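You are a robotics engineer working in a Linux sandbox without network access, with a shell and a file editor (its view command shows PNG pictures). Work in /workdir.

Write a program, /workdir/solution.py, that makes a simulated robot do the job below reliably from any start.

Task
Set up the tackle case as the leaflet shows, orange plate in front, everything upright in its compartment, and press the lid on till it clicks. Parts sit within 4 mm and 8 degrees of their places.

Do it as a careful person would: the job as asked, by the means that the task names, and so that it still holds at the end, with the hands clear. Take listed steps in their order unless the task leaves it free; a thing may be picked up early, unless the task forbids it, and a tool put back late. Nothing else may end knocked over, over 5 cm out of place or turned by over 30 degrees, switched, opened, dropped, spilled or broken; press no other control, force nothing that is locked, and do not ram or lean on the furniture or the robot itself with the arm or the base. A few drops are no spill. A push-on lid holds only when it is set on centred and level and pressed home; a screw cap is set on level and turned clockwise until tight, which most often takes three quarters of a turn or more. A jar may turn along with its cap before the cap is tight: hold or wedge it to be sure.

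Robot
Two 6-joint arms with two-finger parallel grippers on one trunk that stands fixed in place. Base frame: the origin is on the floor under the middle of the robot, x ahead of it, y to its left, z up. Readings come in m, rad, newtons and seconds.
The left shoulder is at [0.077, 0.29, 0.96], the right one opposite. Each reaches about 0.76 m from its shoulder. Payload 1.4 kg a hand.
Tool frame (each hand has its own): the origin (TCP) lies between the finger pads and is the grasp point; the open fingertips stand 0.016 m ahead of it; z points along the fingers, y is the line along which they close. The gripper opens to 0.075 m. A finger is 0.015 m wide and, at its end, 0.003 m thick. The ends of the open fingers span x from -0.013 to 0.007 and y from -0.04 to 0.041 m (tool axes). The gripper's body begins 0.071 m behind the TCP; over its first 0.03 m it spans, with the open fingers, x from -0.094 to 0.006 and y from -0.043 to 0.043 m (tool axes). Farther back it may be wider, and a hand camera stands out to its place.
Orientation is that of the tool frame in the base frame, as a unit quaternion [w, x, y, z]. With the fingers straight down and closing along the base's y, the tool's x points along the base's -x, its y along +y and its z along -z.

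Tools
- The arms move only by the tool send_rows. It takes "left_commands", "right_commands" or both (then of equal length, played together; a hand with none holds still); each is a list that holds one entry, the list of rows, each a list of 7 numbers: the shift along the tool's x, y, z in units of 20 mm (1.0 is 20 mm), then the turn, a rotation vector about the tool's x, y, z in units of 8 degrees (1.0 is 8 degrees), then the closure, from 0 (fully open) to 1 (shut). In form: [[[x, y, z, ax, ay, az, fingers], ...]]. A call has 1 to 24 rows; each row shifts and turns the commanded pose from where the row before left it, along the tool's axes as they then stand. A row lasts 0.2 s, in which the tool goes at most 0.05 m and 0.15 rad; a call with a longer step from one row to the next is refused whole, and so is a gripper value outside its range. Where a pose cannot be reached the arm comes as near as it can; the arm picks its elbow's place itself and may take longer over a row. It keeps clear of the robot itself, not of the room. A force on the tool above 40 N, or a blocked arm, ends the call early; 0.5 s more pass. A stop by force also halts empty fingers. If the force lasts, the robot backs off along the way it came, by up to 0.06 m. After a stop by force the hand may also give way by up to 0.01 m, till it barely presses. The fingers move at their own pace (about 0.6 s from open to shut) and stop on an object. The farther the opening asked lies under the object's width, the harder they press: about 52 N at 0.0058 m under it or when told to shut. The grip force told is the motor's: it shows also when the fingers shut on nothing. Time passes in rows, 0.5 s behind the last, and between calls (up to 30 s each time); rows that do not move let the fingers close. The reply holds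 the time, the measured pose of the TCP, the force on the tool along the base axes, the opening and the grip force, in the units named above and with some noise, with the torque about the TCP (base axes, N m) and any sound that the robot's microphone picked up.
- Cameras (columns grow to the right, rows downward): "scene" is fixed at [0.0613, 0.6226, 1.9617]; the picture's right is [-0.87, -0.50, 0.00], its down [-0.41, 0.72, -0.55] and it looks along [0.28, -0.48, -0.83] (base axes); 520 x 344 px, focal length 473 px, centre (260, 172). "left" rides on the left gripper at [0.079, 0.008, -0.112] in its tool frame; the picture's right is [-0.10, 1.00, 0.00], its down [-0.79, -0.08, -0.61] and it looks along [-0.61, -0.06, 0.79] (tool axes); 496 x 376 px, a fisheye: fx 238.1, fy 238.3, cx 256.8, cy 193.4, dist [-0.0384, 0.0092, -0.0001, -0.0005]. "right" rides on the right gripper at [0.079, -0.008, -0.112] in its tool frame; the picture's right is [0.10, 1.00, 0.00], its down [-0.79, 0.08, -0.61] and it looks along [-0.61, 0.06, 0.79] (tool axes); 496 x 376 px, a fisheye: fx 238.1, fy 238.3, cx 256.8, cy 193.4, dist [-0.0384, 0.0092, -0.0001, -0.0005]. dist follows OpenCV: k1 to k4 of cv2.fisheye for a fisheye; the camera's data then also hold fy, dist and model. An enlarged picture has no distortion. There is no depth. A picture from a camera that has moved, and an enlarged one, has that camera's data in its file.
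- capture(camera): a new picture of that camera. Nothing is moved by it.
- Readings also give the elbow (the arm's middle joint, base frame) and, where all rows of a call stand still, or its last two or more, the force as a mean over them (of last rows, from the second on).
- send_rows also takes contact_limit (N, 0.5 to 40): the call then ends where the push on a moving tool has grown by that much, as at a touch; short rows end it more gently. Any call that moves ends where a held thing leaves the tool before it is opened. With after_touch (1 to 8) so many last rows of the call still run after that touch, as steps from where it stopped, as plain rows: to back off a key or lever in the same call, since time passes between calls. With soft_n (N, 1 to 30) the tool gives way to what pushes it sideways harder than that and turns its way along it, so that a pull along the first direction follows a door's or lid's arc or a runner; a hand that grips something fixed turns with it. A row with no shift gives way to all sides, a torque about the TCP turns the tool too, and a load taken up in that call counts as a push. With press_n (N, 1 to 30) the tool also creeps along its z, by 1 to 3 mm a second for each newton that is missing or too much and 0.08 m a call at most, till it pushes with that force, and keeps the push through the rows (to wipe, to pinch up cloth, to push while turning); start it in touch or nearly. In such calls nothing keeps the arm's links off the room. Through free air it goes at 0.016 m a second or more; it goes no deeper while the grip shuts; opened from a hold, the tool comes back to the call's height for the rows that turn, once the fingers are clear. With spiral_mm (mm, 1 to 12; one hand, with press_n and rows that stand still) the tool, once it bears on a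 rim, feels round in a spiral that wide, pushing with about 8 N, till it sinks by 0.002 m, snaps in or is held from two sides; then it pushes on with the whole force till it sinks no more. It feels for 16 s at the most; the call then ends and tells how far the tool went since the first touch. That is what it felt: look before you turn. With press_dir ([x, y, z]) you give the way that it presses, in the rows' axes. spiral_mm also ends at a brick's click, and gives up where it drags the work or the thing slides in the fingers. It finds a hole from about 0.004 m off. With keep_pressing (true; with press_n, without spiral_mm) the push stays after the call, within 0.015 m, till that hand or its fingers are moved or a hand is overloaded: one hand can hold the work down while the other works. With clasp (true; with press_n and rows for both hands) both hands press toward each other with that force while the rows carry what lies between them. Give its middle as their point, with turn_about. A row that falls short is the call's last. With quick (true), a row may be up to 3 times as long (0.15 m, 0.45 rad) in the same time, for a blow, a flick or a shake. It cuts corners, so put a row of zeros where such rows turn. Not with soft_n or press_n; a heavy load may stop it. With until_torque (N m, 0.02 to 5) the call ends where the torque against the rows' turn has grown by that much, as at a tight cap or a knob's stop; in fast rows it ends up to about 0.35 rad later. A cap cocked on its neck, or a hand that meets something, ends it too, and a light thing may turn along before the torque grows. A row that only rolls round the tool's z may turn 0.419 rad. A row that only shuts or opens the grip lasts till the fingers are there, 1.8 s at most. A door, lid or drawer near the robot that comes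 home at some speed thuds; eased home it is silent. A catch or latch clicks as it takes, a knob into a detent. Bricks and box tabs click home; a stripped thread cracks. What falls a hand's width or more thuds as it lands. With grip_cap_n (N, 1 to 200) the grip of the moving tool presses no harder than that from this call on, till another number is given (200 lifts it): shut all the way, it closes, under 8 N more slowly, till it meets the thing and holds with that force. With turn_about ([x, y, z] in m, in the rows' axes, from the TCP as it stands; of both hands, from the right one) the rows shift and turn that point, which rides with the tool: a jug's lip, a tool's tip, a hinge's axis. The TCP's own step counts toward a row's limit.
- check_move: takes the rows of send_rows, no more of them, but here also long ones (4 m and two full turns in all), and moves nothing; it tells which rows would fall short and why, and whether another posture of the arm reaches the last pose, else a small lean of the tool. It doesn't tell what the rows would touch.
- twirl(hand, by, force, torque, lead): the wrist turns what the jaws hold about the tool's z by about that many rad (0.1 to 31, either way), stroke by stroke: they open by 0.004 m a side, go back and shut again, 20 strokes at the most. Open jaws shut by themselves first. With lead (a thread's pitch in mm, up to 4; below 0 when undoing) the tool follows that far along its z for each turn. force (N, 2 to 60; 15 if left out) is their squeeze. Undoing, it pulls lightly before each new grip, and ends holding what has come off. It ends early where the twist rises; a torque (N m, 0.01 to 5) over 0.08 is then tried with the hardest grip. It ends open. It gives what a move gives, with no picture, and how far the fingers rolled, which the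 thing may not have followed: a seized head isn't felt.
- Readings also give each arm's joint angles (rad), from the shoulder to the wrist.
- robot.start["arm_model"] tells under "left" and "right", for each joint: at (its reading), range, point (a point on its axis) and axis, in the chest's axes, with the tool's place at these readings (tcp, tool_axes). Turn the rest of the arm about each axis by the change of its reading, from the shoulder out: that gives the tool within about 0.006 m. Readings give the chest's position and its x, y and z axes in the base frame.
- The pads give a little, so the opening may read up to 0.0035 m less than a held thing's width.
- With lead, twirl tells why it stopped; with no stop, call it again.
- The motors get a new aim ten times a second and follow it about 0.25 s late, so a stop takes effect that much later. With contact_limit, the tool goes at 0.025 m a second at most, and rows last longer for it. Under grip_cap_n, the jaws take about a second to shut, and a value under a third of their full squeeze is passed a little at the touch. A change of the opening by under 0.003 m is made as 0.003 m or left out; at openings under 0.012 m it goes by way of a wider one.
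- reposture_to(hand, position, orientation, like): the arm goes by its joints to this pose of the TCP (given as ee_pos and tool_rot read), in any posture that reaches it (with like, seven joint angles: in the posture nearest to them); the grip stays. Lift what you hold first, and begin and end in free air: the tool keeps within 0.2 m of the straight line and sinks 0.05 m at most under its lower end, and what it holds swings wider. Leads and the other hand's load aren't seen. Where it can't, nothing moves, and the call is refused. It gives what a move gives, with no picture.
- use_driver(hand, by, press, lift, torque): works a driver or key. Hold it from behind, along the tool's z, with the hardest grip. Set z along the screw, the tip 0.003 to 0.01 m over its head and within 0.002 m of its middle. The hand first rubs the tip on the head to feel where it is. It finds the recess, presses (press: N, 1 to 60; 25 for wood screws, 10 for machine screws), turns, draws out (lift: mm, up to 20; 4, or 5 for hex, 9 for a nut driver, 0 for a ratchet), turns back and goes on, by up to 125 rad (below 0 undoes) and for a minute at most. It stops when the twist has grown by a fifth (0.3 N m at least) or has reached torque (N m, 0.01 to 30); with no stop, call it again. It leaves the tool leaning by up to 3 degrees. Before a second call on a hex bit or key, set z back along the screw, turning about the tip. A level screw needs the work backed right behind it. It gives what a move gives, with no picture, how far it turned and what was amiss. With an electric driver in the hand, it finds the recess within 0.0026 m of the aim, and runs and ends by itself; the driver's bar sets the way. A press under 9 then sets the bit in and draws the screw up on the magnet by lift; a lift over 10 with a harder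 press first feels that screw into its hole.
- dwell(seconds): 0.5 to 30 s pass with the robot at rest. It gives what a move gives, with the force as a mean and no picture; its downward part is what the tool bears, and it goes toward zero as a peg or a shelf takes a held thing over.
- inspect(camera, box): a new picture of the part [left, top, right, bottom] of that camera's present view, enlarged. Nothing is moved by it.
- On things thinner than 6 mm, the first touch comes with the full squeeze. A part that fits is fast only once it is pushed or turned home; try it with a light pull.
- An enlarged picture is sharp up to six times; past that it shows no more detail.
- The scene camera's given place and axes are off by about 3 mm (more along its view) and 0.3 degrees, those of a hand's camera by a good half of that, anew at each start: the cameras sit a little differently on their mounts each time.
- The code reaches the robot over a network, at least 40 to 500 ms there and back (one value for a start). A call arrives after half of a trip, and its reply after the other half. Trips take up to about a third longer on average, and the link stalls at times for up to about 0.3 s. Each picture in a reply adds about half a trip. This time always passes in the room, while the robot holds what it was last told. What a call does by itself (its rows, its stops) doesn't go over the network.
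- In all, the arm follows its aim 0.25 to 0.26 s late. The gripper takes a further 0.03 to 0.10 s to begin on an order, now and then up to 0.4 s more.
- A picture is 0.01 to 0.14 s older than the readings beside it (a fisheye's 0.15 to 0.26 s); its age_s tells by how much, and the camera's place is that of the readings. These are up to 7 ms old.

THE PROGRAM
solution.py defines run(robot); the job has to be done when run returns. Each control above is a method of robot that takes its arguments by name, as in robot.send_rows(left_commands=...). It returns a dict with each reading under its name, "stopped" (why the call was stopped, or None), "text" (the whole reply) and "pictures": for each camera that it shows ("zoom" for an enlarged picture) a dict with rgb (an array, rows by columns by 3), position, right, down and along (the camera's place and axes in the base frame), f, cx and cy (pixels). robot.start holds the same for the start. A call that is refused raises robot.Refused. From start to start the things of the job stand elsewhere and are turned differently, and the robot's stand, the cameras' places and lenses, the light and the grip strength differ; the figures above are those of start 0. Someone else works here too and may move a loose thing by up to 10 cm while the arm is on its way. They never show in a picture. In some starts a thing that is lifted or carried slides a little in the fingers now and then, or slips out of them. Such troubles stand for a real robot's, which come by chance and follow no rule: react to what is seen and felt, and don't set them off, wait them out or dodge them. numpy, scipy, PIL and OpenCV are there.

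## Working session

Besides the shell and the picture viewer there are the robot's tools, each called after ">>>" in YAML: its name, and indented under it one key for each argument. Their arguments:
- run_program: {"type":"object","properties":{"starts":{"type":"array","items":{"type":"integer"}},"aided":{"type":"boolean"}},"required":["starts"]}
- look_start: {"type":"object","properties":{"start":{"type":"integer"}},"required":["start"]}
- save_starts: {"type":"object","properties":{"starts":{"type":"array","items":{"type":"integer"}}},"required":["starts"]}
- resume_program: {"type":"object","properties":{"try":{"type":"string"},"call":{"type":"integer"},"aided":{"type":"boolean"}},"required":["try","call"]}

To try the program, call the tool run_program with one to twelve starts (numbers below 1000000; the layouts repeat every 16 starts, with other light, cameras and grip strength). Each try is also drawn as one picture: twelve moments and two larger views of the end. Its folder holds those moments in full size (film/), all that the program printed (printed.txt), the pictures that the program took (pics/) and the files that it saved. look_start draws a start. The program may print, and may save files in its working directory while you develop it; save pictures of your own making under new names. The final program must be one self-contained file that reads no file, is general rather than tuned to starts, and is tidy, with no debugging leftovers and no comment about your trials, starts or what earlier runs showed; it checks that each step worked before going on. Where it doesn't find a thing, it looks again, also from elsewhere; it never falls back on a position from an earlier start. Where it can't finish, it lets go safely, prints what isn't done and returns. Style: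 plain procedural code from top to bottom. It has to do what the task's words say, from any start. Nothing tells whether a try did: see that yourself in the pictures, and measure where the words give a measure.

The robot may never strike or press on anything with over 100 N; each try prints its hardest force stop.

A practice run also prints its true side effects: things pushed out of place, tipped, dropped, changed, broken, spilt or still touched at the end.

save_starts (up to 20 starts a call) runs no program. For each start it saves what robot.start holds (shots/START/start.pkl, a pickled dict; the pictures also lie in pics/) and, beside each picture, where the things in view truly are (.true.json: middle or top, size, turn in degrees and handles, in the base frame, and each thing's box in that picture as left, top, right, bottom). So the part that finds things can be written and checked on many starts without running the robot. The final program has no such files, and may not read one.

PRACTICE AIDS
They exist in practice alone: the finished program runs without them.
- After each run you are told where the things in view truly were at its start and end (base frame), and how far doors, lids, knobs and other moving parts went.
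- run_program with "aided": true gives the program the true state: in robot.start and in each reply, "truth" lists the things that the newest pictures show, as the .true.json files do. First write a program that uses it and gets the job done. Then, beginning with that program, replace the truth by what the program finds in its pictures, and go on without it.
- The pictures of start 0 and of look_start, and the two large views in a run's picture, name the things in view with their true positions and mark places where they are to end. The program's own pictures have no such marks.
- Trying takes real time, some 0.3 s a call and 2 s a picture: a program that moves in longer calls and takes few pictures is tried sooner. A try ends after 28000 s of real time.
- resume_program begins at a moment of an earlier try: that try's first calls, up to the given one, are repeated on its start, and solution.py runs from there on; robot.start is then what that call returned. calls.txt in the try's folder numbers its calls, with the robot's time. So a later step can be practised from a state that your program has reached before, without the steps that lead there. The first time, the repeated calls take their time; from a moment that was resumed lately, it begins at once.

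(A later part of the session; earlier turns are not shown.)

```bash
cd /workdir; cat src/a_base.py | sed -n 45,400p
```

```text
def flat(x, y, yaw=0.0, z=0.0):
    """Pose of something that stands level."""
    return pose(np.stack(np.broadcast_arrays(x, y, z), -1), about(2, yaw))


def nudge(step):
    """Pose from a shift and a rotation vector."""
    step = np.array(step, float)
    return pose(step[..., :3], Rotation.from_rotvec(step[..., 3:]).as_matrix())


def offset(T):
    """Shift and rotation vector of a pose."""
    return np.concatenate([T[..., :3, 3], Rotation.from_matrix(T[..., :3, :3]).as_rotvec()], -1)


def gap(A, B):
    """Shift and turn from B to A, in world axes."""
    turn = Rotation.from_matrix(A[..., :3, :3] @ B[:3, :3].T).as_rotvec()
    return np.concatenate([A[..., :3, 3] - B[:3, 3], turn], -1)


def apply(T, points):
    return points @ np.swapaxes(T[..., :3, :3], -1, -2) + T[..., None, :3, 3]


def raised(T, height):
    return pose([0, 0, height]) @ T


def heading(T):
    return np.arctan2(T[..., 1, 0], T[..., 0, 0])


def wrap(angle, period=2 * np.pi):
    return (angle + period / 2) % period - period / 2


def attitude(yaw, lean, tip=0.0):
    """Tool axes: the fingers point down, lean towards yaw and close across it."""
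    return about(2, yaw) @ about(0, tip) @ about(1, np.pi - np.asarray(lean))


def grid(*axes):
    return np.stack(np.meshgrid(*axes, indexing="ij"), -1).reshape(-1, len(axes))


# ---------------------------------------------------------------- arms

JOINTS = [0, 1, 3, 4, 5, 6]
JOINT_ZERO = np.array([0, 0, 0, 0, np.pi / 2, 0])
JOINT_LOW = np.array([-1.6, -1.0, 0.34, -1.41, -1.35, -1.93])
JOINT_HIGH = np.array([1.6, 1.9, 2.8, 1.41, 1.35, 1.93])
FRICTION_LAG = np.array([0.0042, 0.014, 0.0075, 0.006, 0.0065, 0.006])
BIAS_LIMIT = np.array([0.009, 0.025, 0.025, 0.017, 0.009, 0.009])
FULL_OPENING = 0.075
TABLE_GUESS = 0.74
BACKLASH = np.array([0.0027, 0.0002, 0.0009, 0.001, 0.0003, 0.0011])
TYPICAL_SAG = np.array([0.025, 0.019, 0.031])

# Why an arm is not where it is read: joint offsets, sag, the stand of its base, the seat of its camera, and
# a rest that wanders with the posture. One Kalman filter holds these for both arms, and the case's x, y, yaw.
OFFSETS, SAG, STAND, MOUNT, WANDER = slice(0, 6), slice(6, 9), slice(9, 15), slice(15, 21), slice(21, 27)
ERROR_SPREAD = 0.001 * np.array([9, 11, 9, 45, 22, 40, 8, 8, 8, 14, 3, 1, 3, 9, 0.1,
                                 1.1, 1.1, 2.8, 2.2, 2.2, 2.2, 0.6, 0.6, 0.6, 1.2, 1.2, 1.2])
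CASE_STATE = slice(54, 57)


def read_pose(reply, hand):
    turn = Rotation.from_quat(np.roll(reply[hand + "_tool_rot"], -1))
    return pose(reply[hand + "_ee_pos"], turn.as_matrix())


def camera_pose(picture):
    axes = np.stack([picture["right"], picture["down"], picture["along"]], 1)
    return pose(picture["position"], Rotation.from_matrix(axes).as_matrix())


def make_arm(start, hand):
    """Link lengths and camera mount of one arm, from the robot's own description."""
    model = start["arm_model"][hand]
    side = 1 if hand == "left" else -1
    sign = np.array([-side, 1, 1, 1, -side, -side])
    point = np.array(model["point"])[JOINTS]
    at = (np.array(model["at"])[JOINTS] - JOINT_ZERO) * sign
    axis = np.array(model["axis"][5])
    wrist = point[4] + axis * ((point[5] - point[4]) @ axis)
    bones = np.diff([point[1], point[2], point[3], wrist], axis=0)
    links = norm(bones, axis=1)
    mount = inv(read_pose(start, hand)) @ camera_pose(start["pictures"][hand])
    return SimpleNamespace(
        hand=hand, side=side, sign=sign, links=links, mount=mount,
        base=np.r_[point[0, :2], point[1, 2]] + start["chest position"], jut=norm(point[1, :2] - point[0, :2]),
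        crook=at[2] - np.arccos(bones[0] @ bones[1] / links[0] / links[1]),
        tcp=np.array(model["tool_axes"]) @ (model["tcp"] - wrist), lens=start["pictures"][hand],
        errors=np.arange(27) + 27 * (side < 0), q=at, aim=at, bias=np.zeros(6),
        link=at, way=np.zeros(6), closure=0.0, width=FULL_OPENING, in_step=False, held=None, cast=0, post=None)


def link_angles(arm, q):
    return np.cumsum(q[..., 1:4], -1) - [0, arm.crook, 0]


def forward(arm, q):
    """Tool pose at joint angles q."""
    angles = link_angles(arm, q)
    out, up = arm.jut + np.sin(angles) @ arm.links, np.cos(angles) @ arm.links
    R = about(2, q[..., 0]) @ about(1, angles[..., 2]) @ about(0, q[..., 4]) @ about(2, q[..., 5])
    wrist = arm.base + np.stack([out * np.cos(q[..., 0]), out * np.sin(q[..., 0]), up], -1)
    return pose(wrist + R @ arm.tcp, R)


def inverse(arm, T):
    """Joint angles for tool poses T; beyond reach, the elbow is straight."""
    wrist = T[..., :3, 3] - T[..., :3, :3] @ arm.tcp - arm.base
    azimuth = np.arctan2(wrist[..., 1], wrist[..., 0])
    M = about(2, -azimuth) @ T[..., :3, :3]
    pitch = np.arctan2(M[..., 0, 2], M[..., 2, 2]) % (2 * np.pi)
    upper, fore, last = arm.links
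    out = np.hypot(wrist[..., 0], wrist[..., 1]) - arm.jut - last * np.sin(pitch)
    up = wrist[..., 2] - last * np.cos(pitch)
    bend = np.arccos(np.clip((out ** 2 + up ** 2 - upper ** 2 - fore ** 2) / (2 * upper * fore), -1, 1))
    shoulder = np.arctan2(out, up) - np.arctan2(fore * np.sin(bend), upper + fore * np.cos(bend))
    elbow = bend + arm.crook
    return np.stack([azimuth, shoulder, elbow, pitch - shoulder - elbow,
                     -np.arcsin(np.clip(M[..., 1, 2], -1, 1)), np.arctan2(M[..., 1, 0], M[..., 1, 1])], -1)


def joint_error(arm, q, way, errors):
    """True minus read joint angles, after moving that way."""
    levers = np.sin(link_angles(arm, q)) * (arm.links + [0, 0, 0.056]) @ np.tri(3)
    return errors[..., OFFSETS] + ((TYPICAL_SAG + errors[..., SAG]) * levers) @ np.eye(6)[1:4] - BACKLASH * way


def stand(arm, errors):
    return pose(arm.base) @ nudge(errors[..., STAND]) @ pose(-arm.base)


def tool_pose(w, arm, state=None):
    """Where the tool truly is."""
    errors = (w.state if state is None else state)[..., arm.errors]
    return stand(arm, errors) @ forward(arm, arm.q + joint_error(arm, arm.q, arm.way, errors)) @ nudge(errors[..., WANDER])


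def eye_pose(w, arm, state=None):
    """Where the hand's camera truly is."""
    errors = (w.state if state is None else state)[..., arm.errors]
    return tool_pose(w, arm, state) @ arm.mount @ nudge(errors[..., MOUNT])


def joints_for(w, arm, T, way=0):
    """Joint readings at which the tool truly is at T."""
    errors = w.state[arm.errors]
    q = inverse(arm, inv(stand(arm, errors)) @ T @ inv(nudge(errors[WANDER])))
    return q - joint_error(arm, q - errors[OFFSETS], way, errors)


def case_pose(w, state=None):
    return flat(*np.moveaxis((w.state if state is None else state)[..., CASE_STATE], -1, 0))


def loosen_case(w, shift, turn):
    """Admits that the case may have moved by about that much."""
    w.spread[CASE_STATE, CASE_STATE] += np.diag([shift, shift, turn]) ** 2


def correct(w, misses, noise):
    """Kalman update that brings misses(state) towards zero; misses takes a stack of states."""
    state = w.state
    for _ in range(3):
        miss, H = slopes(misses, state)
        gain = w.spread @ H.T @ inv(H @ w.spread @ H.T + noise)
        state = w.state - gain @ (miss + H @ (w.state - state))
    keep = np.eye(len(state)) - gain @ H
    w.state, w.spread = state, keep @ w.spread @ keep.T + gain @ noise @ gain.T


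def slopes(function, x):
    values = function(np.vstack([x, x + 1e-6 * np.eye(len(x))]))
    return values[0], (values[1:] - values[0]).T / 1e-6


def note_posture(w, arm, q, tool):
    """Takes joint readings, refined by the finer reading of the tool's pose."""
    miss, J = slopes(lambda q: gap(forward(arm, q), tool) * np.repeat([1, 0.25], 3), q)
    q = q - np.linalg.solve(J.T @ J + 0.0003 * np.eye(6), J.T @ miss)
    keep, wander = np.exp(-norm(q - arm.q) / 1.5), arm.errors[WANDER]
    w.state[wander] *= keep
    w.spread[wander] *= keep
    w.spread[:, wander] *= keep
    w.spread[wander, wander] += (1 - keep ** 2) * ERROR_SPREAD[WANDER] ** 2
    arm.q, arm.link = q, np.clip(arm.link, q - BACKLASH, q + BACKLASH)
    arm.way = (q - arm.link) / BACKLASH


def take_readings(w, reply):
    for arm in w.arms:
        q = (np.array(reply[arm.hand + "_joint angles"])[JOINTS] - JOINT_ZERO) * arm.sign
        note_posture(w, arm, q, read_pose(reply, arm.hand))
        arm.width = reply[arm.hand + "_gripper_width"]


def begin(robot):
    arms = [make_arm(robot.start, hand) for hand in ("left", "right")]
    w = SimpleNamespace(robot=robot, arms=arms, random=np.random.default_rng(0), things=[], rack=[], tried=[], places=leaflet(),
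                        restless=0, upset=False, heard="", edge=0.24, state=np.zeros(57), spread=np.diag(np.r_[ERROR_SPREAD, ERROR_SPREAD, 0.1, 0.1, 1]) ** 2)
    heights = [arm.errors[STAND][2] for arm in arms]
    w.state[heights] = -TABLE_GUESS
    w.spread[np.ix_(heights, heights)] += 0.003 ** 2
    take_readings(w, robot.start)
    return w


# ---------------------------------------------------------------- motion

def send(w, arm, aims, rest=1, **options):
    """Commands the arm through joint aims, then rests some rows. Tells whether it ran to the end."""
    rows, T = [], forward(arm, arm.aim)
    for aim in np.clip(aims, JOINT_LOW, JOINT_HIGH):
        step = gap(forward(arm, aim), T)
        stride = np.clip(0.25 * (min(aim[2], arm.aim[2]) - arm.crook), 0.04, 0.125)
        count = int(max(norm(step[:3]) / 0.042, norm(step[3:]) / 0.125, abs(aim[2] - arm.aim[2]) / stride)) + 1
        for U in forward(arm, np.linspace(arm.aim, aim, count + 1)[1:]):
            rows.append([*(offset(inv(T) @ U) / np.repeat([0.02, 8 * DEG], 3)), arm.closure])
            T = U
        arm.aim = aim
    rows += [[0] * 6 + [arm.closure]] * rest
    for part in np.array_split(np.array(rows, float), (len(rows) + 23) // 24):
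        reply = w.robot.send_rows(**{arm.hand + "_commands": [part.tolist()]}, **options)
        take_readings(w, reply)
        w.heard += reply.get("heard") or ""
        stopped = reply["stopped"] or "out of reach" in reply["text"]
        if stopped:
            for each in w.arms:
                each.aim, each.in_step = each.q, False
        if arm.held and arm.width < arm.held.sort.thinnest:
            raise Slipped(arm)
        if stopped:
            return False
    return True


def drive(w, arm, path, free, **options):
    """Runs the joints through a path, aiming past their friction. A move in free air teaches the aims' bias."""
    aims, last, way = [], arm.q, np.zeros(6)
    for q in path:
        moves = np.abs(q - last) > 0.0005
        arm.link = np.where(moves & (way * (q - last) < 0), np.clip(arm.link, last - BACKLASH, last + BACKLASH), arm.link)
        way, last = np.where(moves, np.sign(q - last), way), np.where(moves, q, last)
        aims.append(q + arm.bias + way * FRICTION_LAG)
    done = send(w, arm, aims, **options)
    if done and free:
        arm.bias = np.clip(arm.bias + 0.22 * np.abs(way) * np.clip(path[-1] - arm.q, -0.02, 0.02), -BIAS_LIMIT, BIAS_LIMIT)
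    return done


def glide(w, arm, *targets, pace=0.03, free=True, **options):
    """Moves the tool in straight lines through true poses. A load that is level at both ends stays level."""
    path, start = [], arm.q
    for T in targets:
        goal = joints_for(w, arm, T, arm.way)
        goal = np.clip(joints_for(w, arm, T, np.where(np.abs(goal - start) > 0.001, np.sign(goal - start), arm.way)),
                       JOINT_LOW, JOINT_HIGH)
        A, B = forward(arm, start), forward(arm, goal)
        length = max(norm(B[:3, 3] - A[:3, 3]), 0.3 * np.abs(goal - start).max())
        share = np.sin(np.linspace(0, np.pi / 2, int(1.4 * length / pace) + 3)[1:])[:, None]
        poses = forward(arm, start + share * (goal - start))
        poses[:, :3, 3] = A[:3, 3] + share * (B - A)[:3, 3]
        if arm.held:
            first, up = (A @ arm.held.pose)[:3, 2], (poses @ arm.held.pose)[:, :3, 2]
            levelling = Rotation.from_rotvec(np.cross(up, first + share * (up[-1] - first)))
            poses[:, :3, :3] = levelling.as_matrix() @ poses[:, :3, :3]
        path += list(inverse(arm, poses))
        start = goal
    return drive(w, arm, path, free, **options)


def inch(w, arm, T, slack=0.0004, pace=0.006, free=True, **options):
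    """A short move to a true pose. A joint that would gain less than slack stays at rest, held by its friction."""
    need = joints_for(w, arm, T, arm.way) - arm.q
    J = slopes(lambda q: gap(forward(arm, q), forward(arm, arm.q)) * np.repeat([1, 0.06], 3), arm.q)[1]
    chosen = grid(*[[0, 1]] * 6)
    steps = np.linalg.pinv(J * chosen[:, None]) @ J @ need * chosen
    step = steps[np.argmin((((steps - need) @ J.T) ** 2).sum(1) + slack ** 2 * chosen.sum(1))]
    play = BACKLASH * (np.sign(step) - arm.way) * (step != 0)
    share = np.linspace(0, 1, int(norm(J[:3] @ step) / pace) + 2)[1:, None]
    return drive(w, arm, arm.q + play + share * step, free, **options)


def get_in_step(w, arm):
    """Rows are relative, so after a stop the command is pinned to a known pose again. Needs free air."""
    if not arm.in_step:
        arm.aim = np.clip(arm.q, JOINT_LOW + 0.05, JOINT_HIGH - 0.05)
        T = forward(arm, arm.aim)
        like = np.insert(arm.aim * arm.sign + JOINT_ZERO, 2, 0)
        turn = np.roll(Rotation.from_matrix(T[:3, :3]).as_quat(), 1)
        take_readings(w, w.robot.reposture_to(hand=arm.hand, position=T[:3, 3].tolist(),
                                              orientation=turn.tolist(), like=like.tolist()))
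        arm.in_step = True


def set_opening(w, arm, width):
    """Moves the fingers to that opening, with the joints left at rest, and waits until they are there."""
    arm.closure = float(np.clip(1 - width / FULL_OPENING, 0, 1))
    for _ in range(4):
        send(w, arm, [arm.q + arm.bias if arm.in_step else arm.aim])
        if abs(arm.width - width) < 0.002:
            break


def squeeze(w, arm, force):
    """Shuts the fingers with that force and returns the opening."""
    arm.closure = 1.0
    send(w, arm, [arm.aim], rest=3, grip_cap_n=force)
    return arm.width
```

```bash
cd /workdir; cat src/c_things.py
```

```text
# ---------------------------------------------------------------- things

POT = turned((0.0184, 0), (0.0193, 0.016), (0.0195, 0.0226), (0.0179, 0.024))
SPOOL = turned((0.0229, 0.0172), (0.0229, 0.0185), (0.0224, 0.019))
BOBBER = turned((0.0135, 0.0139), (0.0125, 0.0237), (0.0066, 0.029))
BOBBER_FOOT, BOBBER_STEM = turned((0.0085, 0), (0.0125, 0.0042), (0.0135, 0.0139)), turned((0.0018, 0.035))
WEIGHT = turned((0.0118, 0), (0.013, 0.003), (0.0127, 0.008), (0.0113, 0.015), (0.0075, 0.021), (0.004, 0.0246))
LURE = mirrored((0.001, 0.014), (-0.0228, 0.0036), (-0.003, 0.0096), (0.0188, 0.0105), (0.0345, 0.0056), (0.0378, 0.0015))
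TAIL = mirrored((0.006, 0.0094), (-0.038, 0.0095), (-0.023, 0.0033))
DIVIDER = np.vstack([block([-0.027, 0.027], [-0.001, 0.001], [0]), block([-0.0285, 0.0285], [-0.001, 0.001], [0.003, 0.036])])
RACKED_DIVIDER = block([-0.0285, 0.0285], [-0.001, 0.001], [0.012, 0.036])
HANDLE = block([-0.0395, 0.0395], [-0.0063, 0.0063], [0.0125, 0.0345])
LID_HALF, LID_TOP = np.array([0.1432, 0.0949]), 0.012
CLEAR_PLATE = block(*np.outer(LID_HALF, [-1, 1]), [0, LID_TOP])
RACK_FLOOR, RACK_TOP, CASE_FLOOR = 0.008, 0.02, 0.004


def kind(name, parts, half, height, grip_height, symmetry=0.0, level=0.0):
    """A sort of thing: its coloured convex parts, half its footprint, its height, where it is gripped, the
    turn after which it looks the same (0 if round), and the height at which it stands before it is packed."""
    half = np.broadcast_to(half, 2)
    sort = SimpleNamespace(name=name, parts=parts, half=half, extent=LID_HALF if name == "lid" else half,
                           height=height, grip_height=grip_height, symmetry=symmetry, level=level,
                           thinnest=max(2 * half[1] - 0.007, 0.0007), rightings=[])
    sort.upright = sort
    return sort


def fallen(name, axis, tilt, pivot, tilts, yaw=0, more_parts=(), unseen=np.zeros((0, 3))):
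    """A sort of thing as it lies after a fall, turned by yaw and tilted about an axis (degrees). It is gripped at the
    pivot, a point of the upright thing. Its rightings are the poses, at lesser tilts, in which it may be let go."""
    parts = [*KINDS[name].parts, *more_parts]
    body = np.vstack([unseen, *[shape for _, shape in parts]])

    def resting(tilt):
        T = pose([0, 0, 0], about(axis, tilt * DEG) @ about(2, yaw * DEG)) @ pose(np.negative(pivot))
        return raised(T, -apply(T, body)[:, 2].min())

    rest, points = resting(tilt), apply(resting(tilt), body)
    sort = kind(f"{name} at {tilt}, {yaw}", [(colour, apply(rest, shape)) for colour, shape in parts],
                np.abs(points[:, :2]).max(0), points[:, 2].max(), max((rest @ pose(pivot))[2, 3], 0.0115),
                0 if tilt == 180 else 2 * np.pi)
    sort.upright, sort.rest, sort.rightings = KINDS[name], rest, [resting(each) @ inv(rest) for each in tilts]
    return sort


KINDS = {each.name: each for each in (
    kind("gold lure", [("yellow", LURE), ("red", TAIL)], (0.0385, 0.011), 0.016, 0.013, 2 * np.pi),
    kind("teal lure", [("teal", LURE), ("red", TAIL)], (0.0385, 0.011), 0.016, 0.013, 2 * np.pi),
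    kind("green pot", [("green", POT)], 0.0195, 0.024, 0.019),
    kind("black pot", [("black", POT)], 0.0195, 0.024, 0.019),
    kind("spool", [("blue", SPOOL)], 0.023, 0.019, 0.016),
    kind("red bobber", [("red", BOBBER)], 0.0135, 0.035, 0.016),
    kind("yellow bobber", [("yellow", BOBBER)], 0.0135, 0.035, 0.016),
    kind("pink weight", [("pink", WEIGHT)], 0.013, 0.03, 0.013),
    kind("purple weight", [("purple", WEIGHT)], 0.013, 0.03, 0.013),
    kind("divider", [("orange", DIVIDER)], (0.0285, 0.001), 0.036, 0.028, np.pi, RACK_FLOOR),
    kind("lid", [("orange", HANDLE), ("grey", CLEAR_PLATE)], (0.0405, 0.007), 0.035, 0.026, np.pi))}
DIVIDERS, LID = KINDS["divider"], KINDS["lid"]
FLAT_DIVIDER = fallen("divider", 1, 90, [0, 0, 0.018], [0], 90)
CROSSWISE_DIVIDER = fallen("divider", 0, 90, [0, 0, 0.018], [90])
FALLEN = [FLAT_DIVIDER] + [fallen(name, 0, 90, [0.004, 0.005, 0.0075], [30, 37]) for name in ("gold lure", "teal lure")]
FALLEN += [fallen(name, 1, tilt, [0, 0, height], tilts) for name in ("green pot", "black pot")
           for tilt, height, tilts in ((85, 0.015, [0, 12, 24]), (180, 0.011, [85, 97]))]
FALLEN += [fallen(name, 1, tilt, [0, 0, 0.0139], tilts, 0, [("grey", BOBBER_FOOT)], BOBBER_STEM)
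           for name in ("red bobber", "yellow bobber") for tilt, tilts in ((84, [0, 8, 16]), (135, [84]))]
FALLEN += [fallen(name, 1, 116, [0, 0, 0.009], [20, 28, 36]) for name in ("pink weight", "purple weight")]


def place(name, x, y, yaw=0.0, z=CASE_FLOOR):
    """A place in the case, and whether its part is there."""
    return SimpleNamespace(sort=KINDS[name], pose=flat(x, y, yaw, z), filled=False)


def leaflet():
    """The places that the leaflet shows, in its order."""
    outer, inner = 0.1033, 0.0343
    return [place("divider", ROW, 0), place("divider", 0, SLOT_PITCH), place("divider", 0, -SLOT_PITCH),
            place("divider", -ROW, SLOT_PITCH), place("divider", -ROW, 0), place("divider", -ROW, -SLOT_PITCH),
            place("gold lure", ROW, 0.069, -np.pi / 2), place("teal lure", ROW, -0.069, -np.pi / 2),
            place("green pot", 0, outer), place("spool", 0, 0.032),
            place("spool", 0, -0.032), place("black pot", 0, -outer),
            place("red bobber", -ROW, outer), place("yellow bobber", -ROW, inner),
            place("pink weight", -ROW, -inner), place("purple weight", -ROW, -outer),
            place("lid", 0, 0, np.pi / 2, 0.034)]


def silhouette(view, points):
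    """The corners of a convex point set that make its outline in a picture, in order."""
    seen = apply(inv(view.pose), points)
    plane = (seen[:, :2] / np.maximum(seen[:, 2:], 1e-3)).astype(np.float32)
    return points[cv2.convexHull(plane, returnPoints=False)[:, 0]]


def outline(view, points):
    """Points spread along a silhouette, their pixels, and the outward normals there."""
    ring = silhouette(view, points)
    sides = np.roll(ring, -1, 0) - ring
    lengths = norm(project(view, ring + sides) - project(view, ring), axis=1)
    counts = np.ceil(lengths / max(lengths.sum() / 70, 1) + 1e-6).astype(int)
    side = np.repeat(np.arange(len(ring)), counts)
    points = ring[side] + sides[side] * np.concatenate([(np.arange(n) + 0.5) / n for n in counts])[:, None]
    uv = project(view, points)
    normal = (project(view, points + 0.01 * sides[side]) - uv)[:, ::-1] * [1, -1]
    return points, uv, normal / (norm(normal, axis=1, keepdims=True) + 1e-12)


def compartment(w, points):
    """A number for the compartment in which each point of the case frame lies; 0 outside the case."""
    row = np.rint(points[:, 0] / ROW)
    number = 10 * (row + 2)
    for x, y in [each.pose[:2, 3] for each in w.places if each.filled and each.sort is DIVIDERS]:
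        number += (row == round(x / ROW)) & (points[:, 1] > y)
    return number * (np.abs(points[:, :2]) < CASE_HALF).all(1)


def behind_wall(w, view, points):
    """Which points the walls and dividers of the case hide from the camera."""
    eye, points = apply(inv(case_pose(w)), view.pose[None, :3, 3])[0], apply(inv(case_pose(w)), points)
    at_rim = points + (eye - points) * np.clip((RIM + 0.002 - points[:, 2:]) / max(eye[2] - points[:, 2].min(), 1e-3), 0, 1)
    return compartment(w, points) != compartment(w, at_rim)


def in_sight(w, view, parts, T, shape, points):
    """Which points of one part of a thing at pose T are hidden neither by the hands, the walls nor its other parts."""
    others = [apply(T, other) for _, other in parts if other is not shape and other is not CLEAR_PLATE]
    hidden = view.blind | cover(view, others, 1) if others else view.blind
    return (sample(hidden, project(view, points)[:, None])[:, 0] == 0) & ~behind_wall(w, view, points)


def edge_profiles(w, view, parts, T, steps, fine):
    """Looks across the outline of a thing at pose T for the place where its colour ends; if fine, for any
    sharp step, as sheen takes the colour from the very edge.

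    Returns the edge's strength at those steps (pixels) across each visible point, how a nudge of
    the thing moves each point, and the share of the outline that is in view.
    """
    found, half = [], max(2 * (steps[1] - steps[0]), 1)
    for colour, shape in parts:
        points, uv, normal = outline(view, apply(T, shape))
        seen = in_sight(w, view, parts, T, shape, points)
        rates = np.stack([((project(view, points + 1e-5 * e) - uv) * normal).sum(1) for e in T[:3, :3].T], 1) / 1e-5
        inner, middle, outer = [uv[:, None] + normal[:, None] * (steps + shift)[:, None] for shift in (-half, 0, half)]
        drop = np.tanh(4 * sample(tint(view, colour), inner)) - np.tanh(4 * sample(tint(view, colour), outer))
        if fine:
            drop = 0.2 * drop + np.tanh(2 * norm(sample(view.log, inner) - sample(view.log, outer), axis=2))
        drop = np.maximum(drop, 0) * (sample(view.blind, middle) == 0)
        found.append(np.c_[drop, rates, np.cross(apply(inv(T), points), rates), seen])
    found = np.vstack(found)
    seen = found[:, -1] > 0
    return found[seen, :-7], found[seen, -7:-1], seen.mean()


def fit_outline(w, view, parts, T, spread):
    """Fits a thing's coloured parts to a picture, from pose T with that spread (shifts and turns, its own axes).

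    Returns the pose, the share of the visible outline that agrees, and the share that is in view.
    """
    scale = view.lens["f"] / norm(T[:3, 3] - view.pose[:3, 3])
    first, last = float(np.clip(2.5 * scale * max(spread[:3]), 4, 60)), max(2.0, 0.001 * scale)
    prior, start = np.diag(1 / (np.array(spread) + 1e-5) ** 2), T
    for reach, fine in ((first, False), (0.6 * first, False), (3.5 * last, True), (last, True), (last, True)):
        steps = np.linspace(-reach, reach, 49)
        drop, J, in_view = edge_profiles(w, view, parts, T, steps, fine)
        if fine and reach > last:
            root = np.minimum(spread, np.repeat([0.0015, 0.06], 3))
            T = T @ nudge(root * consensus(w, np.minimum(drop, 0.6), reach, J * root))
            continue
        peak = np.argmax(drop * (1 - 0.5 * (steps / reach) ** 2), 1)
        weight = drop ** 2 * (np.abs(steps - steps[peak][:, None]) <= max(reach / 12, 1)) + 1e-9
        miss, trust = weight @ steps / weight.sum(1), np.clip(drop[np.arange(len(J)), peak] / 0.4, 0, 1) ** 2
        step = np.zeros(6)
        for _ in range(4):
            weight = trust / (1 + ((miss - J @ step) / (0.3 * reach)) ** 2) / (0.6 * reach) ** 2
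            step = np.linalg.solve(J.T @ (J * weight[:, None]) + prior, J.T @ (weight * miss) - prior @ offset(inv(start) @ T))
        T = T @ nudge(step)
    agrees = (np.abs(miss - J @ step) < 0.6 + 0.0003 * scale) & (trust > 0.2)
    return T, agrees.sum() / max(len(agrees), 1), in_view


def blob_shape(moments):
    """Middle and covariance of a patch of pixels."""
    area = moments["m00"] + 1e-9
    spread = np.array([[moments["mu20"], moments["mu11"]], [moments["mu11"], moments["mu02"]]]) / area
    return np.array([moments["m10"], moments["m01"]]) / area, spread + 0.5 * np.eye(2)


def guess_poses(view, sort, shape, middle, spread, level):
    """Poses of a thing whose main part, of that shape, would make such a patch; the likeliest first."""
    point = on_level(view, middle, level + (shape[:, 2].min() + shape[:, 2].max()) / 2)
    guesses = []
    for yaw in np.arange(0, sort.symmetry or 0.01, 7.5 * DEG):
        T = flat(*(point - about(2, yaw) @ shape.mean(0))[:2], yaw, level)
        model = blob_shape(cv2.moments(project(view, silhouette(view, apply(T, shape))).astype(np.float32)))
        guesses.append((norm(np.log(np.linalg.eigvals(inv(model[1]) @ spread).real)), yaw, T))
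    guesses.sort(key=lambda guess: guess[0])
    opposite = [guess for guess in guesses if abs(wrap(guess[1] - guesses[0][1])) > 150 * DEG]
    chosen = guesses[:1] + opposite[:1]
    if sort.rightings and not sort.upright.symmetry:
        chosen = sorted(guesses, key=lambda guess: guess[1])[::6]
    return [T for unlike, _, T in chosen if unlike < 1.2]


def filled(w, view, parts, T):
    """The least share of a part's visible inside that has the part's colour."""
    shares = []
    for colour, shape in parts:
        ring = outline(view, apply(T, shape))[0]
        inside = np.linspace(ring, ring.mean(0), 6)[1:-1].reshape(-1, 3)
        uv, seen = project(view, inside)[:, None], in_sight(w, view, parts, T, shape, inside)
        shares.append(np.mean(sample(tint(view, colour), uv)[seen] > 0) if seen.any() else 0.5)
    return min(shares[0], 0.4 + min(shares))


def in_case(w, T, margin=0.0):
    return bool((np.abs((inv(case_pose(w)) @ T)[:3, 3]) < np.r_[CASE_HALF + margin, 0.08]).all())


def within(sort, T, point, margin):
    return bool((np.abs(apply(inv(T), point[None])[0, :2]) < sort.half + margin).all())


def share_of(view, colour, points):
    """The share of the visible points that has a colour; nan if most are hidden."""
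    uv = project(view, points)[:, None]
    seen = sample(view.blind, uv) == 0
    return np.mean(sample(tint(view, colour), uv)[seen] > 0) if seen.mean() > 0.5 else np.nan


def near_enough(view, point):
    return norm(point - view.pose[:3, 3]) < 2.6 * view.pose[2, 3] + 0.05


def lid_poses(view, middle):
    """The pose of the lid, if the orange patch at that pixel is its handle: the clear plate greys the wood around."""
    poses = flat(*on_level(view, middle, HANDLE[:, 2].mean())[:2], np.arange(0, 180, 5) * DEG)
    points = footprint(LID_HALF - 0.01, LID_TOP)
    shares = np.nan_to_num([share_of(view, "grey", apply(T, points[np.abs(points[:, 1]) > 0.03])) for T in poses])
    return [poses[ndimage.uniform_filter1d(shares, 5, mode="wrap").argmax()]] if shares.max() > 0.6 else []


def patches(w, view, colour):
    """The middle and the spread of each patch of a colour that lies over the table, near enough to make out."""
    mask = ((tint(view, colour) > 0) & (view.blind == 0)).astype(np.uint8)
    _, labels, boxes, _ = cv2.connectedComponentsWithStats(mask)
    for label in np.flatnonzero(boxes[1:, 4] > 20) + 1:
        hull = cv2.convexHull(np.argwhere(labels == label)[:, ::-1].astype(np.float32) + 0.5)
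        middle, spread = blob_shape(cv2.moments(hull))
        point = on_level(view, middle, 0.015)
        if w.edge < point[0] < 0.86 and abs(point[1]) < 0.8 and near_enough(view, point):
            yield middle, spread


def sightings(w, view, sort, parts, guesses, least):
    """Those guesses of a thing's pose that the picture bears out, refined."""
    found = []
    for T in guesses:
        T, agrees, in_view = fit_outline(w, view, parts, T, leeway(sort, T, 0.005 if sort is LID else 0.003))
        merit = agrees * filled(w, view, parts, T)
        if agrees > 0.6 and in_view > 0.45 and merit > least:
            doubt = norm(T[:3, 3] - view.pose[:3, 3]) ** 2 / (view.pose[2, 3] * view.lens["f"] * (agrees * in_view) ** 2)
            found.append(SimpleNamespace(sort=sort, pose=T, doubt=doubt, merit=merit))
    return found


def spot(w, view, sort):
    """Sightings of things of a sort that stand on the table or in the case. Once anything has fallen, also of those
    that lie; and of the lid on the packed case."""
    parts = [("orange", RACKED_DIVIDER)] if sort is DIVIDERS else sort.parts
    colour, shape = parts[0]
    least, found = 0.72 if colour == "black" else 0.42, []
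    for middle, spread in patches(w, view, colour):
        point = pose(on_level(view, middle, 0.015))
        guesses = guess_poses(view, sort, shape, middle, spread, CASE_FLOOR if in_case(w, point) else sort.level)
        if colour == "orange":
            lids = lid_poses(view, middle)
            guesses = [] if in_case(w, point, 0.025) else lids if sort is LID else [] if lids else guesses
        here = sightings(w, view, sort, parts, guesses, least)
        if sort is LID and not here and in_case(w, point, 0.15) and all(each.filled for each in w.places[:-1]):
            level = RIM - 0.002 if in_case(w, pose(on_level(view, middle, 0.06))) else 0.025
            here = sightings(w, view, sort, parts[:1], guess_poses(view, sort, shape, middle, spread, level), 0.7)
        if w.upset and not (view.lens.get("model") == "fisheye" and any(seen.merit > 0.8 for seen in here)):
            racked = any(within(DIVIDERS, cell, point[:3, 3], 0.018) for cell in w.rack)
            level = CASE_FLOOR if in_case(w, point) else RACK_TOP * racked
            for lying in [each for each in FALLEN if each.upright is sort]:
                guesses = guess_poses(view, lying, lying.parts[0][1], middle, spread, level)
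                here += sightings(w, view, lying, lying.parts, guesses, max(least, 0.55))
        found += sorted(here, key=lambda seen: -seen.merit)[:1]
    return found


def leeway(sort, T, shift):
    """The spread of a thing within about that much of T: level, unless something holds it up."""
    turn = shift * (sort.symmetry > 0) * (80 if sort.rightings else 30)
    return [shift, shift, 0.008, 0.1, 0.1, turn] if T[2, 3] > sort.level + 0.008 else [shift, shift, 0.001, 0, 0, turn]


def overlap(a, b):
    return within(a.sort, a.pose, b.pose[:3, 3], 0.008) or within(b.sort, b.pose, a.pose[:3, 3], 0.008)


def weight_of(seen):
    """How well a sighting explains its spot: a thing of two colours counts double."""
    return seen.merit * len(seen.sort.upright.parts)


def notice(w, view):
    """Brings the list of loose things up to date with a picture."""
    w.things = [thing for thing in w.things if not (near_enough(view, thing.pose[:3, 3]) and share_of(
        view, "wood", apply(thing.pose, footprint(0.6 * thing.sort.half, thing.sort.height / 3))) > 0.8)]
    settled = [SimpleNamespace(sort=each.sort, pose=case_pose(w) @ each.pose) for each in w.places if each.filled]
    waiting = {each.sort.name for each in w.places if not each.filled}
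    found = [seen for sort in KINDS.values() if sort.name in waiting for seen in spot(w, view, sort)]
    for seen in sorted(found, key=weight_of, reverse=True):
        if any(overlap(seen, other) for other in settled):
            continue
        settled.append(seen)
        known = [thing for thing in w.things if overlap(seen, thing)]
        if not known:
            w.things.append(seen)
        elif seen.doubt < known[0].doubt and (seen.sort.upright is known[0].sort.upright or weight_of(seen) > weight_of(known[0])):
            vars(known[0]).update(vars(seen))
    handles = [thing for thing in w.things if thing.sort is LID]
    w.things = [thing for thing in w.things if thing.sort.upright.name in waiting
                and not (thing.sort is DIVIDERS and any(overlap(thing, lid) for lid in handles))]
    racked = [thing.pose for thing in w.things if thing.sort is DIVIDERS]
    for T in racked:
        in_a_row = sum(norm(gap(T, other)[:2]) < 0.05 for other in racked) > 1
        if in_a_row and not any(within(DIVIDERS, cell, T[:3, 3], 0.018) for cell in w.rack):
            w.rack.append(T)
```

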